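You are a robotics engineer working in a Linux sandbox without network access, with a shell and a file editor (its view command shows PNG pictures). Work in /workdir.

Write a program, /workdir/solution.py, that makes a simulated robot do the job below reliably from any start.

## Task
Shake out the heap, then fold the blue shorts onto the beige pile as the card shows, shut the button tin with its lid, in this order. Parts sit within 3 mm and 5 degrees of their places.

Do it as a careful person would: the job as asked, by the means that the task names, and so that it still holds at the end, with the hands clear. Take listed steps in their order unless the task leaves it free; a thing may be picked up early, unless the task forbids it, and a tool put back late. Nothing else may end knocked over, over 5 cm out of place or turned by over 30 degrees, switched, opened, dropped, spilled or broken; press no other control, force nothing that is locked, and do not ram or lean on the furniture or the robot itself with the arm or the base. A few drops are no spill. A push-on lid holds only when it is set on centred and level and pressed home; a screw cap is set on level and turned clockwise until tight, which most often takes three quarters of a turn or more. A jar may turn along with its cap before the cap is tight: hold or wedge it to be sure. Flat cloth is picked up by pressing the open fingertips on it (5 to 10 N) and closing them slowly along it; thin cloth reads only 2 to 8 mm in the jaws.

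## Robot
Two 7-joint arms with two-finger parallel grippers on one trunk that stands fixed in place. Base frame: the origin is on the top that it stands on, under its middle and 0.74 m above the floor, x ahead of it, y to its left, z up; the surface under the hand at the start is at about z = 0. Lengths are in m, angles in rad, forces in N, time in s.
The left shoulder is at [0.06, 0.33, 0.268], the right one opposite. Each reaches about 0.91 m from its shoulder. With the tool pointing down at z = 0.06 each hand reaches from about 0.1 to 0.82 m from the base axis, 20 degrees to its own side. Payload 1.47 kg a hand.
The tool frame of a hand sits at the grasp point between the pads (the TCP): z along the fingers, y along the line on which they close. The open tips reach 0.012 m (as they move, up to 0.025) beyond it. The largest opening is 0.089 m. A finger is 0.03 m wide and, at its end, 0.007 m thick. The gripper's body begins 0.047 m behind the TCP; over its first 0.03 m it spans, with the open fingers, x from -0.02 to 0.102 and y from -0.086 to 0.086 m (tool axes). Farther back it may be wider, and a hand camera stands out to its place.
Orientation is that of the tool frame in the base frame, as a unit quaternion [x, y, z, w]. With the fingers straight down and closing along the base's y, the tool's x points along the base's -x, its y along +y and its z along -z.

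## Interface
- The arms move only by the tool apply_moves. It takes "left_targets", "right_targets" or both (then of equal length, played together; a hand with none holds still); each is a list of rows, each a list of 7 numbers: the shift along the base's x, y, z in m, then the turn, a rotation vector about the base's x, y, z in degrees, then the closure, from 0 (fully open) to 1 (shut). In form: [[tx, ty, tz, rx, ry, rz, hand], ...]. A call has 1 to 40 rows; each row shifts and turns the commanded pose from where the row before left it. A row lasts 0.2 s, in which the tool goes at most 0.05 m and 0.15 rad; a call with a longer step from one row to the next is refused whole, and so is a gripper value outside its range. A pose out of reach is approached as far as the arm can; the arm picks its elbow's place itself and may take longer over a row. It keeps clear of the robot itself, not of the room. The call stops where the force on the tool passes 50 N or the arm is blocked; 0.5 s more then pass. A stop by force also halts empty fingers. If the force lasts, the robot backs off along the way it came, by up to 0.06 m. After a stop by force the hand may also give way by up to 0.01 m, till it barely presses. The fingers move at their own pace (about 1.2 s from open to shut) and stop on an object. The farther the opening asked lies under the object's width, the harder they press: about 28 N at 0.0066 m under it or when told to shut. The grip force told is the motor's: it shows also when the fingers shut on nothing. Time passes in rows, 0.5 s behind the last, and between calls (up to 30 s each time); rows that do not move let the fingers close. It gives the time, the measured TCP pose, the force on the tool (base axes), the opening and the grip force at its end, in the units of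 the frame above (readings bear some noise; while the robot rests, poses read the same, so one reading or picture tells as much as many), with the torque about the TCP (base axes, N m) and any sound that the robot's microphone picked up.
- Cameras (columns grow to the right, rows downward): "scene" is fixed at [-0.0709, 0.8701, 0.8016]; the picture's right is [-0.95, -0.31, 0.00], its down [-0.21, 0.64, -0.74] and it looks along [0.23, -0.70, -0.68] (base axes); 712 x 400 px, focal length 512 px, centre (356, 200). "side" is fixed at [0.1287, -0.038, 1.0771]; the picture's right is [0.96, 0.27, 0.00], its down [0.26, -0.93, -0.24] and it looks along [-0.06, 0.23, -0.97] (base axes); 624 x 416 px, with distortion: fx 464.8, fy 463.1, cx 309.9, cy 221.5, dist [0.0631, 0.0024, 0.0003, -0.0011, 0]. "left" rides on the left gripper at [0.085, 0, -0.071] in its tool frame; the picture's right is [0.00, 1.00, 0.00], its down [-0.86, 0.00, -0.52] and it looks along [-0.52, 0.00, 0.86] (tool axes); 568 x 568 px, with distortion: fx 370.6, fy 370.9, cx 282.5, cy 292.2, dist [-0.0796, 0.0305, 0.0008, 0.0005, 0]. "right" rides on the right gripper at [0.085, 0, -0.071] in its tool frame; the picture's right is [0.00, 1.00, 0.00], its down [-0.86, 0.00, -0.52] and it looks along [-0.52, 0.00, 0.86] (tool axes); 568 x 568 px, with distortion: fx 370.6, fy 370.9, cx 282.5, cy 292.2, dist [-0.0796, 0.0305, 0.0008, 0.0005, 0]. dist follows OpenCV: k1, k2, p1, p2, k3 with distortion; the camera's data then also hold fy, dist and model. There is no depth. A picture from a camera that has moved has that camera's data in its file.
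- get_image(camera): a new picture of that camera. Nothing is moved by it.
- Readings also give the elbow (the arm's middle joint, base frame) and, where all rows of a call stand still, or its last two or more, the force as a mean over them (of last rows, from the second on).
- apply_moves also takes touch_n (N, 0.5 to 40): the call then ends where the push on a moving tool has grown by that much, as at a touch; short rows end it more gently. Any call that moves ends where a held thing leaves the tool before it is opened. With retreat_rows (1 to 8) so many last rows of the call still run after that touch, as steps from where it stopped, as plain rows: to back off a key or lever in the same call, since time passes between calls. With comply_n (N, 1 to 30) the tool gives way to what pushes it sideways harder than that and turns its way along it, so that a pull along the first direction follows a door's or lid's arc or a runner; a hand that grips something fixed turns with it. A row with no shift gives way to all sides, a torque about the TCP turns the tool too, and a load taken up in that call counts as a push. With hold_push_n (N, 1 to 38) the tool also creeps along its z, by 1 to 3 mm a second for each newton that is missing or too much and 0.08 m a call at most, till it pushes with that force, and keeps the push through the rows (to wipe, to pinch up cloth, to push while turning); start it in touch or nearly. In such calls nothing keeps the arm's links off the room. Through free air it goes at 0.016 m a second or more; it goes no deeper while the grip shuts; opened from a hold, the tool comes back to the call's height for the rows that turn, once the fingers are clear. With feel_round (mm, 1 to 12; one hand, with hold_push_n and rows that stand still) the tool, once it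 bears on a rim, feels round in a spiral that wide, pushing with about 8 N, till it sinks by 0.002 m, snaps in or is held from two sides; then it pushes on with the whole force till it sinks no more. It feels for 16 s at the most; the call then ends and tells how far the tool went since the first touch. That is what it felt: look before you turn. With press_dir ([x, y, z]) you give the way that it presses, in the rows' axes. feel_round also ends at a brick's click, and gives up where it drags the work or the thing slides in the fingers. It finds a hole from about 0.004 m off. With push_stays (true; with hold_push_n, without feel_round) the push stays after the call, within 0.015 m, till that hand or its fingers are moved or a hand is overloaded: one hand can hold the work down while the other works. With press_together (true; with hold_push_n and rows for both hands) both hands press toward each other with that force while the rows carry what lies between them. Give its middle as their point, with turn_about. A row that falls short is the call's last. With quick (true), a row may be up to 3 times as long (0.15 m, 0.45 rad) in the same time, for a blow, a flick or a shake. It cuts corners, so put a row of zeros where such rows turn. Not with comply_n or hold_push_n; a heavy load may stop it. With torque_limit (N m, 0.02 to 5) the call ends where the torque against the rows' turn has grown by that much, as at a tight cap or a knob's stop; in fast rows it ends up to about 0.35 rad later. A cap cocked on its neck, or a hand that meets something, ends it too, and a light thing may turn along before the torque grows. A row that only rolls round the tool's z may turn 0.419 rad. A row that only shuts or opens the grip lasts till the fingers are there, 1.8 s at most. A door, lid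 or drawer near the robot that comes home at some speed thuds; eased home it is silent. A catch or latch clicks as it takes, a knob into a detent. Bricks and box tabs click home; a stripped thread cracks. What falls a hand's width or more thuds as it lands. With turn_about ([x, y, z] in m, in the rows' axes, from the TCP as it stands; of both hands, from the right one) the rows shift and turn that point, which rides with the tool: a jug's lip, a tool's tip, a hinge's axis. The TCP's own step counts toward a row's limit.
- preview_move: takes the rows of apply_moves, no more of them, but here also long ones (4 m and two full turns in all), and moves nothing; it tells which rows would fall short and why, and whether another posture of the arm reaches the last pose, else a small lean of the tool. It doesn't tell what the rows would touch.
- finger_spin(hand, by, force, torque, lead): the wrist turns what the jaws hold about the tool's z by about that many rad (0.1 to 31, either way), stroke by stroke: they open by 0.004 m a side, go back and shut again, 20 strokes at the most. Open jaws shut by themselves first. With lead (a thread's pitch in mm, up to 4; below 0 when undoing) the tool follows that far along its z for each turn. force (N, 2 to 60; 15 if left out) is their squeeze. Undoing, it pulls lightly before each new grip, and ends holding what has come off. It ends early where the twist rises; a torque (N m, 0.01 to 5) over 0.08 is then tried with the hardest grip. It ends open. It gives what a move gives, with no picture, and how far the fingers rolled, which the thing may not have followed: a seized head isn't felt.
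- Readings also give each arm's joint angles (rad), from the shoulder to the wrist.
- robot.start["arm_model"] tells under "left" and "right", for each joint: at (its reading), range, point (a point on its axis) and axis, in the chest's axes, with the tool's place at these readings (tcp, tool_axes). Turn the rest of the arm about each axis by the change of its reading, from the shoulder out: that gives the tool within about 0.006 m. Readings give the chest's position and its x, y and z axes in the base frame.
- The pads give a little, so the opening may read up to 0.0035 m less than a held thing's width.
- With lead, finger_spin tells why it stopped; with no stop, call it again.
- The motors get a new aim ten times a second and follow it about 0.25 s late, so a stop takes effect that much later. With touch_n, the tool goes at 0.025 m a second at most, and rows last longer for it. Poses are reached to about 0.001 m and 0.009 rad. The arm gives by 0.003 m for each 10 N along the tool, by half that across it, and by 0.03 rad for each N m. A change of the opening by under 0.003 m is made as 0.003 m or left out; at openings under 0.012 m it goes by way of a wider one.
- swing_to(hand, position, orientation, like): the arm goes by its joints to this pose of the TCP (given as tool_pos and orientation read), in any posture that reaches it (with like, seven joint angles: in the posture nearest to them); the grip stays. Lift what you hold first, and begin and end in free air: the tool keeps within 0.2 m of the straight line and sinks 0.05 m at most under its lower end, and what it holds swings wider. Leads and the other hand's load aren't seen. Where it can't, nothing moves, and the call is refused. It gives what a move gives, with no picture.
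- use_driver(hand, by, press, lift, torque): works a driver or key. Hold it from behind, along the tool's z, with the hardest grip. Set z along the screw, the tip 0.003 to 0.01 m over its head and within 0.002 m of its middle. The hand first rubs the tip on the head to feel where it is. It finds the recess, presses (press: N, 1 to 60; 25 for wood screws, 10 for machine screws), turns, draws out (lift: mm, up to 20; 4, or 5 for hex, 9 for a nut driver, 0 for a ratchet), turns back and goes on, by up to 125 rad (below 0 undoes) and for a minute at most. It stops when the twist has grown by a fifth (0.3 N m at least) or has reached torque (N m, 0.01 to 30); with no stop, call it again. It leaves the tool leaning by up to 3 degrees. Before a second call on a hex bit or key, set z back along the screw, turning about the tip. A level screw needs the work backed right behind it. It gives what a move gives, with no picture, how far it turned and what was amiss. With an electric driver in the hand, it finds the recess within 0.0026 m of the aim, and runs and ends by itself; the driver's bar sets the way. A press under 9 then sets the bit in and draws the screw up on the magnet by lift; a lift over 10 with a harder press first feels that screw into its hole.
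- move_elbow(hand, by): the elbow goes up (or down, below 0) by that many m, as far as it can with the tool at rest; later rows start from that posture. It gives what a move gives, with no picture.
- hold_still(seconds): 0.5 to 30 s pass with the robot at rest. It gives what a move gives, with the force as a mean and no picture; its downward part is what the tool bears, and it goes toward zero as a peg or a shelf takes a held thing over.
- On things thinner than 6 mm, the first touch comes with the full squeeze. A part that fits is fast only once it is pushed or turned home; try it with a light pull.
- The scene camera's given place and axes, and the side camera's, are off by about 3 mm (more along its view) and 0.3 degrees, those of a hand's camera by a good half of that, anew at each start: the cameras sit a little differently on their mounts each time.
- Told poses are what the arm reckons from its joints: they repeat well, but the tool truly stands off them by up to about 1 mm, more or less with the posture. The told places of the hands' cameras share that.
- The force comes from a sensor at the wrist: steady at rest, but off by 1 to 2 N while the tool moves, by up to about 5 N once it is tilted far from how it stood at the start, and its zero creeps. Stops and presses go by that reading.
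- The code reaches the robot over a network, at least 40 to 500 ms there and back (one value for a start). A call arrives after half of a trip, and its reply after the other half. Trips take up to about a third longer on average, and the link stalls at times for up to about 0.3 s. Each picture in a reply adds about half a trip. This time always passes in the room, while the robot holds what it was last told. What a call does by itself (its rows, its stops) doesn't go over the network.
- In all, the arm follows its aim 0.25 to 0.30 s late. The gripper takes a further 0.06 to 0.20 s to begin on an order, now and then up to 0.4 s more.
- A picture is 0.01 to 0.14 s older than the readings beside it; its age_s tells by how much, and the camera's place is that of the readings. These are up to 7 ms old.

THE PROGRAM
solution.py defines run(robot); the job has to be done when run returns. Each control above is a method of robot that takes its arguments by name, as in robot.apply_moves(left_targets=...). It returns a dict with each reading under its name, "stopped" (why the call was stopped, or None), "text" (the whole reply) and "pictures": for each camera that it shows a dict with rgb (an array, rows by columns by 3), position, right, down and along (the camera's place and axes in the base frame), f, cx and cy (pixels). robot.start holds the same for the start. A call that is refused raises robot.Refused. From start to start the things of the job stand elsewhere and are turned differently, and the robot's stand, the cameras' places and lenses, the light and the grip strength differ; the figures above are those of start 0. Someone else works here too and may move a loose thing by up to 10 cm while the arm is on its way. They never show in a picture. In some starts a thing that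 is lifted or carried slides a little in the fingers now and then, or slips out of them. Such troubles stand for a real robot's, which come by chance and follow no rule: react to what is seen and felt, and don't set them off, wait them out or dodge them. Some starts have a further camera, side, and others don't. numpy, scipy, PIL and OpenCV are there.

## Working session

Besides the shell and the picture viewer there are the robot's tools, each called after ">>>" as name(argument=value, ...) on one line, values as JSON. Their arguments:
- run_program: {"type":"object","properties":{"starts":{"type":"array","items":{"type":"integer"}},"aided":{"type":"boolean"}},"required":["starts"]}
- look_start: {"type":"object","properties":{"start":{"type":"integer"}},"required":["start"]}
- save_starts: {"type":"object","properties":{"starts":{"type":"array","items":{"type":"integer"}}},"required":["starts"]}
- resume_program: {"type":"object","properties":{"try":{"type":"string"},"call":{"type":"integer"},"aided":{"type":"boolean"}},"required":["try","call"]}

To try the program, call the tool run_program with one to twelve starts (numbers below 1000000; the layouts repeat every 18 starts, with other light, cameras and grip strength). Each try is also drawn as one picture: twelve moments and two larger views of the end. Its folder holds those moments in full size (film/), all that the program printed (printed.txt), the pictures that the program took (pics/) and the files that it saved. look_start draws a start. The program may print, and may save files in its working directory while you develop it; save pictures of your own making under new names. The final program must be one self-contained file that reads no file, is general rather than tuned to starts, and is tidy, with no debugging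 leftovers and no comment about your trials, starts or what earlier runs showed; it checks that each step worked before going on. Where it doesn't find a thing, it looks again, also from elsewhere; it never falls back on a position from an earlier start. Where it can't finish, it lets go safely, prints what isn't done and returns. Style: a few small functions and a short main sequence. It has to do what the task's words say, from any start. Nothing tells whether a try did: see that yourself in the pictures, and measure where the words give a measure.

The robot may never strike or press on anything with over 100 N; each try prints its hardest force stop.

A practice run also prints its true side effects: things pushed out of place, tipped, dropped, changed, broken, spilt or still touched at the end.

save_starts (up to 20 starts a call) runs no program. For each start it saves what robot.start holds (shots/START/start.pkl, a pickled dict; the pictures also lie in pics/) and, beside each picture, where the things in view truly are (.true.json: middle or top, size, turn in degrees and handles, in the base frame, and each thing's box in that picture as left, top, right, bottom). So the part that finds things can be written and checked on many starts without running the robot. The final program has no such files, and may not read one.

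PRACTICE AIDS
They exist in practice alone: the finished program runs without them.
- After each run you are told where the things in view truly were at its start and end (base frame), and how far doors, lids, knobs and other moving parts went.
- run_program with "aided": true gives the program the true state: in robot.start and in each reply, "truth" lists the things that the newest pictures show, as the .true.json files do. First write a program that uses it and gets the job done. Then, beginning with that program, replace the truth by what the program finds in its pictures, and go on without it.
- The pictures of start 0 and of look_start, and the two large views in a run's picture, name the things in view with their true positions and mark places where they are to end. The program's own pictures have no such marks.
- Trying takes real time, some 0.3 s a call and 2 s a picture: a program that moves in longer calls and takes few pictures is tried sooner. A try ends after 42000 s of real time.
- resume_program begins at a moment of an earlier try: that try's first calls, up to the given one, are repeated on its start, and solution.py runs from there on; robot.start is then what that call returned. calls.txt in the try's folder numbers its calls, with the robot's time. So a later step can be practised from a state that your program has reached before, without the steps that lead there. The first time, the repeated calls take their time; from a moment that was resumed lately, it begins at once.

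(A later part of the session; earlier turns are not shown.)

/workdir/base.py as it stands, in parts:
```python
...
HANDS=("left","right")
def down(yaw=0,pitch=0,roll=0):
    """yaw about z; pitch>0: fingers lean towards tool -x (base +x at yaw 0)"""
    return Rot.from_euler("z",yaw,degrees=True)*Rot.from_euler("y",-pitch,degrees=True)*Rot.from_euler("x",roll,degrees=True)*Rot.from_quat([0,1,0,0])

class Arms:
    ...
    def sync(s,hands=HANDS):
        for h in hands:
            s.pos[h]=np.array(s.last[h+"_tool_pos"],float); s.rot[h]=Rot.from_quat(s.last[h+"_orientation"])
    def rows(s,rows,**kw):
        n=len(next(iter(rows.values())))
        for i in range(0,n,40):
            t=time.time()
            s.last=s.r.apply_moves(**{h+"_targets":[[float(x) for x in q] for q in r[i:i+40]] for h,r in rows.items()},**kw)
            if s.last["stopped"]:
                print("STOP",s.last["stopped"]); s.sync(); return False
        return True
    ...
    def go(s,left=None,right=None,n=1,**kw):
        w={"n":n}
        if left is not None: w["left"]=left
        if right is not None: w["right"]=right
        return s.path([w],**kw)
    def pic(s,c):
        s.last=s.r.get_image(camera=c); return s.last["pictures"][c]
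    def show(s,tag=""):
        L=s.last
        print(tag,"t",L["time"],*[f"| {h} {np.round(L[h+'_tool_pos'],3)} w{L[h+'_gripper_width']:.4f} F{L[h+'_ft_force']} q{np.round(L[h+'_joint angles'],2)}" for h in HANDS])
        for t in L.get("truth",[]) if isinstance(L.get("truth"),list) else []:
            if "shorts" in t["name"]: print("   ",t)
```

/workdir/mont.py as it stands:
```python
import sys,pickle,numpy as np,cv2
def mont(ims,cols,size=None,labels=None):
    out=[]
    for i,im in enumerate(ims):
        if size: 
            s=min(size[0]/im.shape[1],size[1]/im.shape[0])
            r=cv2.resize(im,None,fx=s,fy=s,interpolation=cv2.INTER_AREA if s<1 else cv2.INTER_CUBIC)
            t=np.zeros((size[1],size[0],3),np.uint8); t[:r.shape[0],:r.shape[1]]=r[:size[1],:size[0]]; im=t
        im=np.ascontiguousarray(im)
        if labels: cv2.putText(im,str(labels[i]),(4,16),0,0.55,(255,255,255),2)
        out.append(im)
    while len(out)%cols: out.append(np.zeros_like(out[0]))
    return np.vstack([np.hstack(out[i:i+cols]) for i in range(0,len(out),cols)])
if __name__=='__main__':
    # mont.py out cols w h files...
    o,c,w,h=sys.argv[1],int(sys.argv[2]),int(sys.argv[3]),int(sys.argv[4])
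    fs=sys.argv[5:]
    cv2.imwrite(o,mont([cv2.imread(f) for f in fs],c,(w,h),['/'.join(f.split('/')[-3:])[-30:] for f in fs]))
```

```bash
cd /workdir; python3 - <<'E'
s=open('base.py').read()
s=s.replace('''s.last=s.r.get_image(camera=c); return s.last["pictures"][c]''','''g=s.r.get_image(camera=c); s.truth=g.get("truth",[]); return g["pictures"][c]''')
s=s[:s.index("    def show")]+'''    def show(s,tag=""):
        L=s.last
        print(tag,"t",L["time"],"real",round(time.time()-T0),*[f"\\n   {h} {np.round(L[h+'_tool_pos'],3)} w{L[h+'_gripper_width']:.4f} F{L[h+'_ft_force']} q{np.round(L[h+'_joint angles'],2)}" for h in HANDS])
        for t in L.get("truth",[]):
            if "blue" in t["name"]: print("   ",{k:t[k] for k in ("own_corners","neck","lies_open","top_z") if k in t})
    def fk(s,h,q):
        m=s.r.start["arm_model"][h] if "arm_model" in s.r.start else MODEL[h]; R=np.eye(3); t=np.zeros(3)
        for p,ax,a0,a in zip(m["point"],m["axis"],m["at"],q):
            Ri=Rot.from_rotvec(np.array(ax)*(a-a0)).as_matrix(); t=t+R@(p-Ri@p); R=R@Ri
        return R@m["tcp"]+t+s.r.start["chest position"],Rot.from_matrix(R@np.array(m["tool_axes"]).T)
    def swing(s,h,pos,rot,like=(0,-0.3,0,1.5,0,1.5,0)):
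        s.last=s.r.swing_to(hand=h,position=[float(x) for x in pos],orientation=[float(x) for x in rot.as_quat()],like=list(like))
        if s.last["stopped"]: print("STOP",s.last["stopped"])
        s.sync([h])
def cam_pose(eye,target,updir):
    """tool pose that puts the camera at eye, looking at target, picture-up towards updir"""
    a=np.array(target,float)-eye; a/=np.linalg.norm(a)
    d=-np.array(updir,float); d-=a*(d@a); d/=np.linalg.norm(d)
    W=np.stack([np.cross(d,a),d,a],1); T=np.array([[0,1,0],[-0.857,0,-0.515],[-0.515,0,0.857]]).T
    R=Rot.from_matrix(W@T.T)
    return np.array(eye)-R.apply([0.085,0,-0.071]),R
T0=time.time()
'''
open('base.py','w').write(s)
E
cat > e.py <<'E'
def run(robot):
    A=Arms(robot)
    A.swing("left",[0.35,0.45,0.35],down(180))
    A.swing("right",[0.30,0.06,0.25],down(180+50),(1,0,0,1.8,0,1.2,0))
    A.show("home")
    A.go(right=([0.30,0.06,0.12],))
    A.go(right=([0.30,0.06,0.02],),touch_n=5)
    A.show("down")
    A.go(right=(None,None,1),n=8)
    A.show("shut")
    A.go(right=([0.30,0.06,0.35],))
    A.show("up"); A.pic("scene")
    A.go(right=([0.30,0.06,0.8],down(180+55,-75)))
    A.show("high"); A.pic("scene")
    p,r=cam_pose([0.45,0.65,0.4],[0.3,0.06,0.42],[0,0,-1])
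    A.swing("left",p,r)
    A.show("look"); A.pic("left"); A.pic("right")
    for k in range(2):
        A.rows({"right":[[0,0,-0.1,0,0,0,1],[0,0,0,0,0,0,1],[0,0,0.1,0,0,0,1],[0,0,0,0,0,0,1]]*3},quick=True)
        A.show("shaken"); A.pic("left")
E
cat base.py e.py > solution.py
```

```text
(no output)
```

>>> run_program(starts=[6], aided=true)

```text
start 6: the program ran to its end; ended at 38 s after 16 calls; force stops 0; side effects: blue shorts is still touched; picture: runs/003_start6/film.png
truly, at the start (base frame, m): blue shorts middle [0.277, 0.072, 0.029], its own corners (two of the hem, then the upper outer ends) [[0.23, 0.101, 0.001], [0.251, 0.007, 0.001], [0.265, -0.029, 0.036], [0.233, 0.074, 0.003]], the middle of its top edge [0.295, -0.014, 0.042], 20% lying open; red button tin middle [0.263, 0.483, 0.018], turned 94.0 degrees; button tin lid middle [0.355, 0.462, 0.016], turned 82.0 degrees; red band t-shirt middle [0.023, 0.573, 0.037], its own corners (two of the hem, then the upper outer ends) [[-0.036, 0.547, 0.001], [0.015, 0.594, 0.001], [0.129, 0.561, 0.006], [0.049, 0.532, 0.001]], the middle of its top edge [0.035, 0.559, 0.076], 16% lying open
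truly, at the end (base frame, m): blue shorts middle [0.322, 0.101, 0.704], its own corners (two of the hem, then the upper outer ends) [[0.376, 0.154, 0.444], [0.358, 0.111, 0.636], [0.316, 0.03, 0.712], [0.282, 0.084, 0.643]], the middle of its top edge [0.321, 0.035, 0.751], 11% lying open; red button tin middle [0.263, 0.483, 0.018], turned 94.0 degrees; button tin lid middle [0.355, 0.462, 0.016], turned 82.0 degrees; lid mat middle [0.355, 0.462, 0.004], turned 82.0 degrees

left_gripper_width: 0.0888
left_grip_force: 0.1
left_joint angles: [0.663, -0.801, -0.665, 2.16
shut t 19.0 real 352 
   left [0.35 0.45 0.35] w0.0888 F[-0.3, 0.3, 0.1] q[ 0.66 -0.8  -0.66  2.17 -0.46  1.65  0.13] 
   right [0.303 0.062 0.042] w0.0253 F[-1.4, -2.6, 17.8] q[ 0.78  0.3   0.23  2.28 -0.13  0.57  0.24]
    {'own_corners': [[0.232, 0.101, 0.001], [0.25, 0.007, 0.002], [0.27, -0.024, 0.041], [0.234, 0.069, 0.001]], 'neck': [0.296, 0.004, 0.036], 'lies_open': 0.19, 'top_z': 0.068}
up t 21.6 real 457 
   left [0.35 0.45 0.35] w0.0888 F[-0.2, 0.2, 0.0] q[ 0.66 -0.8  -0.66  2.17 -0.46  1.65  0.13] 
   right [0.299 0.06  0.349] w0.0168 F[-0.2, -0.8, -2.1] q[ 0.73 -0.08  0.28  1.78  0.02  1.44  0.13]
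    {'own_corners': [[0.336, 0.077, 0.002], [0.258, 0.001, 0.192], [0.264, -0.027, 0.332], [0.252, 0.017, 0.234]], 'neck': [0.293, 0.002, 0.342], 'lies_open': 0.13, 'top_z': 0.377}
high t 25.4 real 573 
   left [0.35 0.45 0.35] w0.0888 F[-0.2, 0.2, 0.0] q[ 0.66 -0.8  -0.66  2.17 -0.46  1.65  0.13] 
   right [0.3   0.06  0.799] w0.0168 F[0.8, 0.4, -1.4] q[ 0.74 -0.4   0.18  1.46  0.1   0.78 -0.01]
    {'own_corners': [[0.394, 0.162, 0.457], [0.356, 0.115, 0.644], [0.316, 0.031, 0.712], [0.303, 0.096, 0.661]], 'neck': [0.322, 0.036, 0.75], 'lies_open': 0.11, 'top_z': 0.851}
look t 29.0 real 653 
   left [0.424 0.551 0.44 ] w0.0888 F[-0.1, -2.0, 0.2] q[-1.01  0.7   0.31  0.72  0.68  2.55  1.06] 
   right [0.3  0.06 0.8 ] w0.0168 F[0.8, 0.1, -0.8] q[ 0.74 -0.4   0.18  1.47  0.1   0.76 -0.02]
    {'own_corners': [[0.389, 0.153, 0.457], [0.358, 0.115, 0.645], [0.317, 0.031, 0.712], [0.303, 0.094, 0.661]], 'neck': [0.322, 0.036, 0.751], 'lies_open': 0.11, 'top_z': 0.852}
shaken t 33.4 real 755 
   left [0.424 0.55  0.44 ] w0.0888 F[0.0, -2.0, 0.7] q[-1.01  0.7   0.31  0.72  0.68  2.55  1.06] 
   right [0.299 0.059 0.8  ] w0.0168 F[0.4, -0.2, -1.0] q[ 0.74 -0.41  0.18  1.47  0.11  0.76 -0.01]
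    {'own_corners': [[0.378, 0.15, 0.447], [0.359, 0.111, 0.637], [0.316, 0.03, 0.713], [0.288, 0.084, 0.646]], 'neck': [0.321, 0.035, 0.751], 'lies_open': 0.11, 'top_z': 0.852}
shaken t 37.2 real 846 
   left [0.424 0.55  0.44 ] w0.0888 F[0.0, -1.9, 0.4] q[-1.01  0.7   0.31  0.72  0.68  2.55  1.06] 
   right [0.3   0.059 0.8  ] w0.0168 F[0.8, -0.6, -1.0] q[ 0.73 -0.41  0.19  1.47  0.11  0.77 -0.01]
    {'own_corners': [[0.375, 0.15, 0.445], [0.359, 0.109, 0.636], [0.316, 0.03, 0.713], [0.284, 0.082, 0.643]], 'neck': [0.321, 0.035, 0.751], 'lies_open': 0.1, 'top_z': 0.852}
```

```bash
cd /workdir; d=$(ls -d runs/* | tail -1); cat $d/calls.txt; ls $d/pics/*.png
```

```text
1 3.4 s swing_to
2 7.4 s swing_to
3 9.1 s apply_moves
4 14.0 s apply_moves
5 19.0 s apply_moves
6 21.6 s apply_moves
7 22.0 s get_image
8 25.4 s apply_moves
9 25.8 s get_image
10 29.0 s swing_to
11 29.3 s get_image
12 29.8 s get_image
13 33.4 s apply_moves
14 33.7 s get_image
15 37.2 s apply_moves
16 37.6 s get_image
runs/003_start6/pics/000_left.png
runs/003_start6/pics/000_right.png
runs/003_start6/pics/000_scene.png
runs/003_start6/pics/000_side.png
runs/003_start6/pics/010_scene.png
runs/003_start6/pics/012_scene.png
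runs/003_start6/pics/014_left.png
runs/003_start6/pics/015_right.png
runs/003_start6/pics/018_left.png
runs/003_start6/pics/020_left.png
```

```bash
cd /workdir; d=runs/003_start6; head -c 2200 $d/printed.txt; python3 mont.py v/a.png 3 660 568 $d/pics/010_scene.png $d/pics/012_scene.png $d/pics/015_right.png $d/pics/014_left.png $d/pics/018_left.png $d/pics/020_left.png
```

```text
home t 7.4 real 20 
   left [0.35 0.45 0.35] w0.0888 F[-0.3, 0.2, -0.2] q[ 0.66 -0.8  -0.66  2.17 -0.46  1.65  0.13] 
   right [0.3  0.06 0.25] w0.0888 F[0.0, -0.3, -0.1] q[ 0.78 -0.05  0.24  2.04  0.01  1.16  0.14]
    {'own_corners': [[0.23, 0.101, 0.001], [0.251, 0.007, 0.001], [0.265, -0.029, 0.036], [0.233, 0.074, 0.003]], 'neck': [0.295, -0.014, 0.042], 'lies_open': 0.2, 'top_z': 0.088}
STOP stopped in row 3 (right hand): the force on the tool changed by as much as was asked; the commanded pose now lies on the row's line, as far along as the tool got
down t 14.0 real 128 
   left [0.35 0.45 0.35] w0.0888 F[-0.1, 0.3, 0.2] q[ 0.66 -0.8  -0.66  2.17 -0.46  1.65  0.13] 
   right [0.301 0.06  0.032] w0.0892 F[0.6, -0.3, 2.9] q[ 0.79  0.31  0.22  2.29 -0.13  0.55  0.24]
    {'own_corners': [[0.23, 0.101, 0.001], [0.251, 0.007, 0.001], [0.265, -0.029, 0.038], [0.232, 0.071, 0.001]], 'neck': [0.294, -0.01, 0.036], 'lies_open': 0.21, 'top_z': 0.072}
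OFF right [0.002 0.002 0.009] 0.01 time: 19.0
left_tool_pos: [0.3502, 0.4502, 0.3499]
left_orientation: [1.0, -0.001, 0.001, -0.002]
left_ft_force: [-0.3, 0.3, 0.1]
left_mean force: [-0.23, 0.19, -0.01]
left_ft_torque: [-0.03, -0.04, 0.01]
left_gripper_width: 0.0888
left_grip_force: 0.1
left_joint angles: [0.663, -0.801, -0.665, 2.16
shut t 19.0 real 352 
   left [0.35 0.45 0.35] w0.0888 F[-0.3, 0.3, 0.1] q[ 0.66 -0.8  -0.66  2.17 -0.46  1.65  0.13] 
   right [0.303 0.062 0.042] w0.0253 F[-1.4, -2.6, 17.8] q[ 0.78  0.3   0.23  2.28 -0.13  0.57  0.24]
    {'own_corners': [[0.232, 0.101, 0.001], [0.25, 0.007, 0.002], [0.27, -0.024, 0.041], [0.234, 0.069, 0.001]], 'neck': [0.296, 0.004, 0.036], 'lies_open': 0.19, 'top_z': 0.068}
up t 21.6 real 457 
   left [0.35 0.45 0.35] w0.0888 F[-0.2, 0.2, 0.0] q[ 0.66 -0.8  -0.66  2.17 -0.46  1.65  0.13] 
   right [0.299 0.06  0.349] w0.0168 F[-0.2, -0.8, -2.1] q[ 0.73 -0.08  0.28  1.78  0.02  1.44  0.13]
    {'own_corners': [[0.336, 0.077, 0.002], [0.258, 0.001, 0.192], [0.264, -0.027, 0.332], [0.252, 0.017, 0.234]], 'neck': [0.293, 0.002, 0.342], 'lies_open': 0.13, 'top_z': 0.377}
high t 25.4 real 573 
   left [0.35 0.45 0.35] w0.0888 F[-0.2, 0.2, 0.0] q[ 0.66 -0.8  -0.66  2.17 -0.
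```

View /workdir/v/a.png

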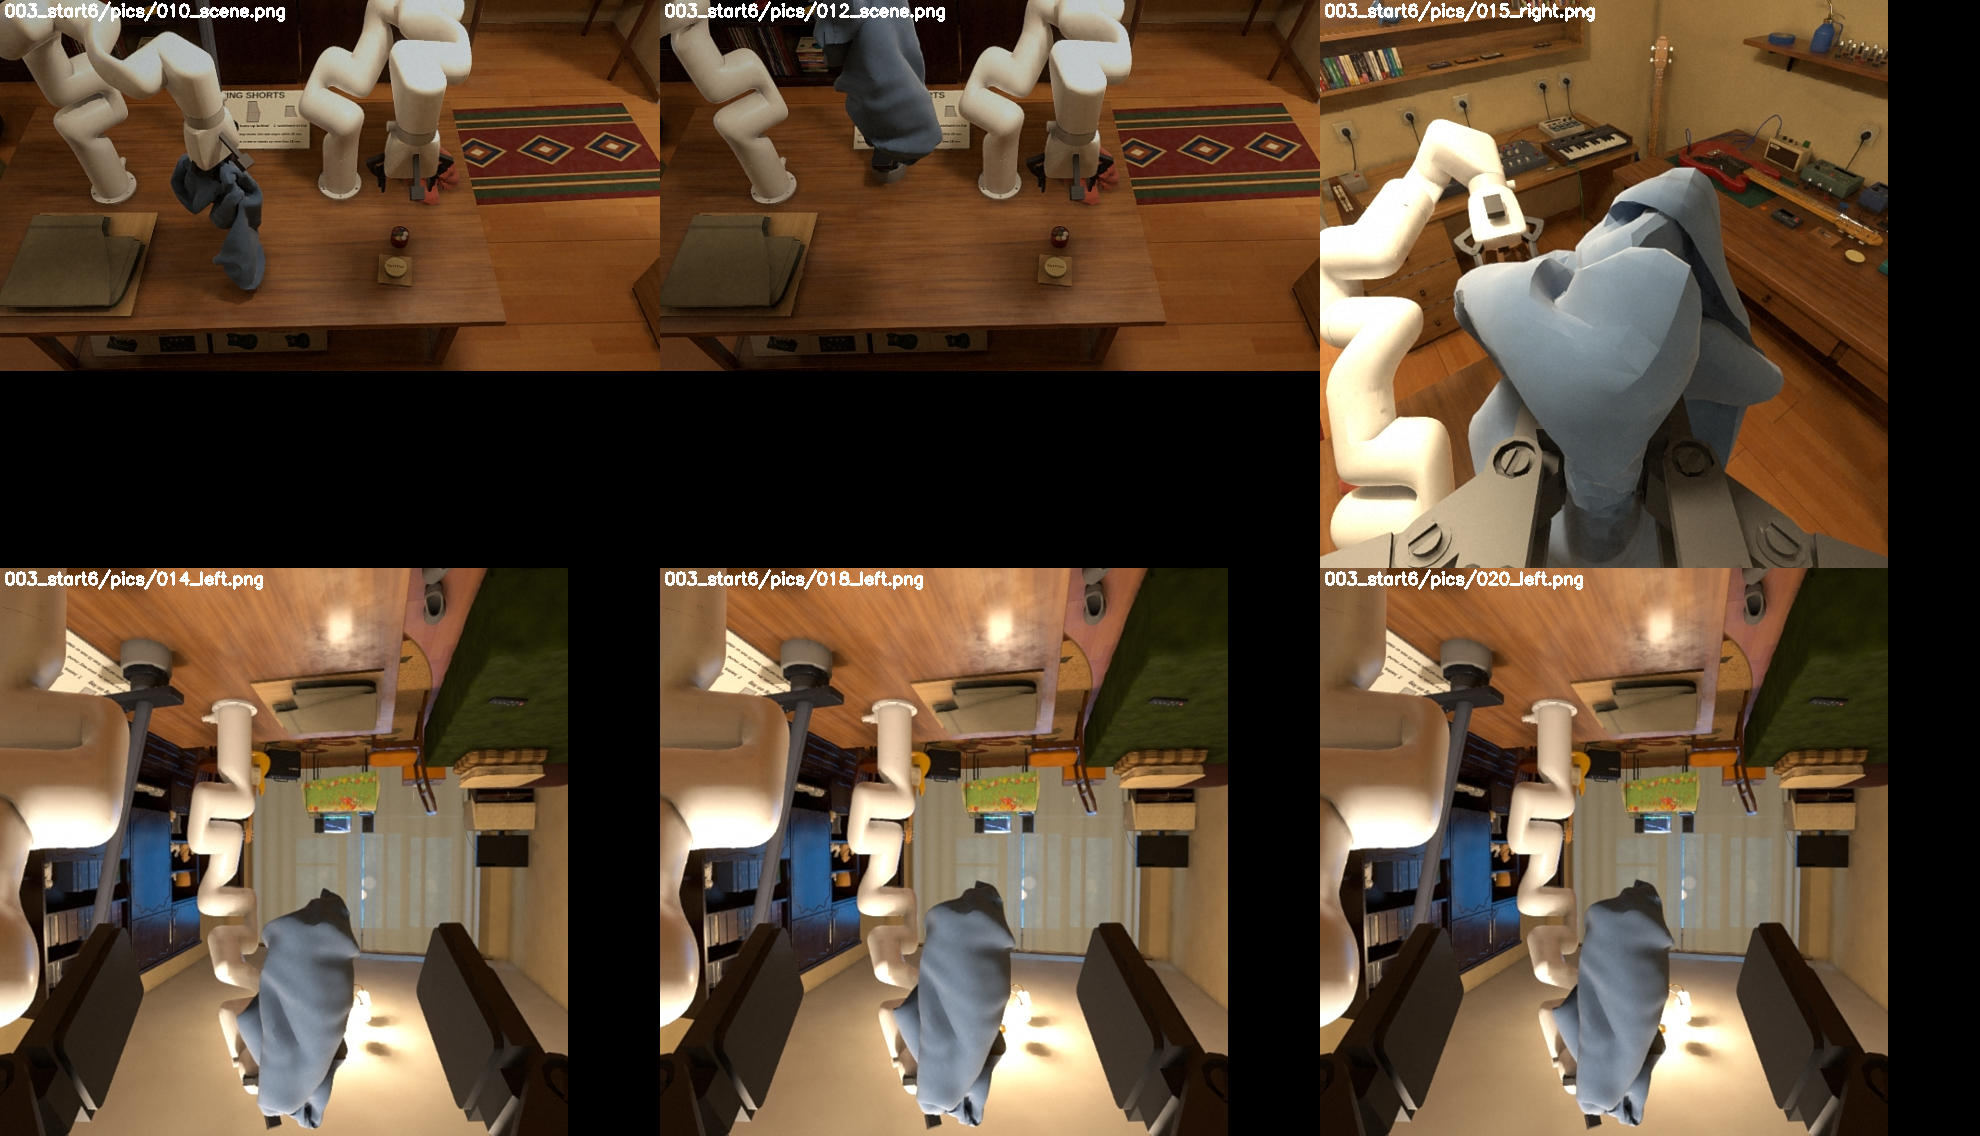

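```bash
cd /workdir; cat > e.py <<'E'
def run(robot):
    print("wall",time.time()%10000)
    A=Arms(robot)
    A.swing("left",[0.33,0.42,0.33],down(180,-31),(0,-0.6,0,2.0,0,1.2,0))
    A.pic("left")
    T={t["name"]:t for t in A.truth}
    tin=np.array(T["red button tin"]["centre"]); lid=np.array(T["button tin lid"]["centre"])
    A.swing("right",[0.31,-0.33,0.36],down(180,-31),(0,-0.6,0,2.0,0,1.2,0))
    A.pic("right")
    for yaw in (270,180,90):
        A.go(left=([tin[0],tin[1],0.12],down(yaw)))
        A.pic("left")
    for yaw in (90,180):
        A.go(left=([lid[0],lid[1],0.11],down(yaw)))
        A.pic("left")
    T={t["name"]:t for t in A.truth}
    tin=np.array(T["red button tin"]["centre"]); lid=np.array(T["button tin lid"]["centre"])
    print(tin,lid)
    A.go(left=([lid[0],lid[1],0.033],))
    A.go(left=(None,None,1)); A.show("shut")
    A.go(left=([lid[0],lid[1],0.10],)); A.pic("left")
    A.go(left=([tin[0],tin[1],0.09],)); A.pic("left")
    A.go(left=([tin[0],tin[1],0.07],))
    A.go(left=([tin[0],tin[1],0.035],),touch_n=4); A.show("touch"); print(A.last["text"])
    for f in (10,20,35):
        A.go(left=(),n=6,hold_push_n=f); A.show(f"push {f}"); print([(k,v) for k,v in A.last.items() if "sound" in k or "hear" in k], [l for l in A.last["text"].split("\n") if not l.startswith(("left","right","chest"))])
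    A.sync()
    A.go(left=(None,None,0))
    A.go(left=([tin[0],tin[1],0.12],)); A.pic("left")
    print("wall",time.time()%10000)
E
cat base.py e.py > solution.py
```

```text
(no output)
```

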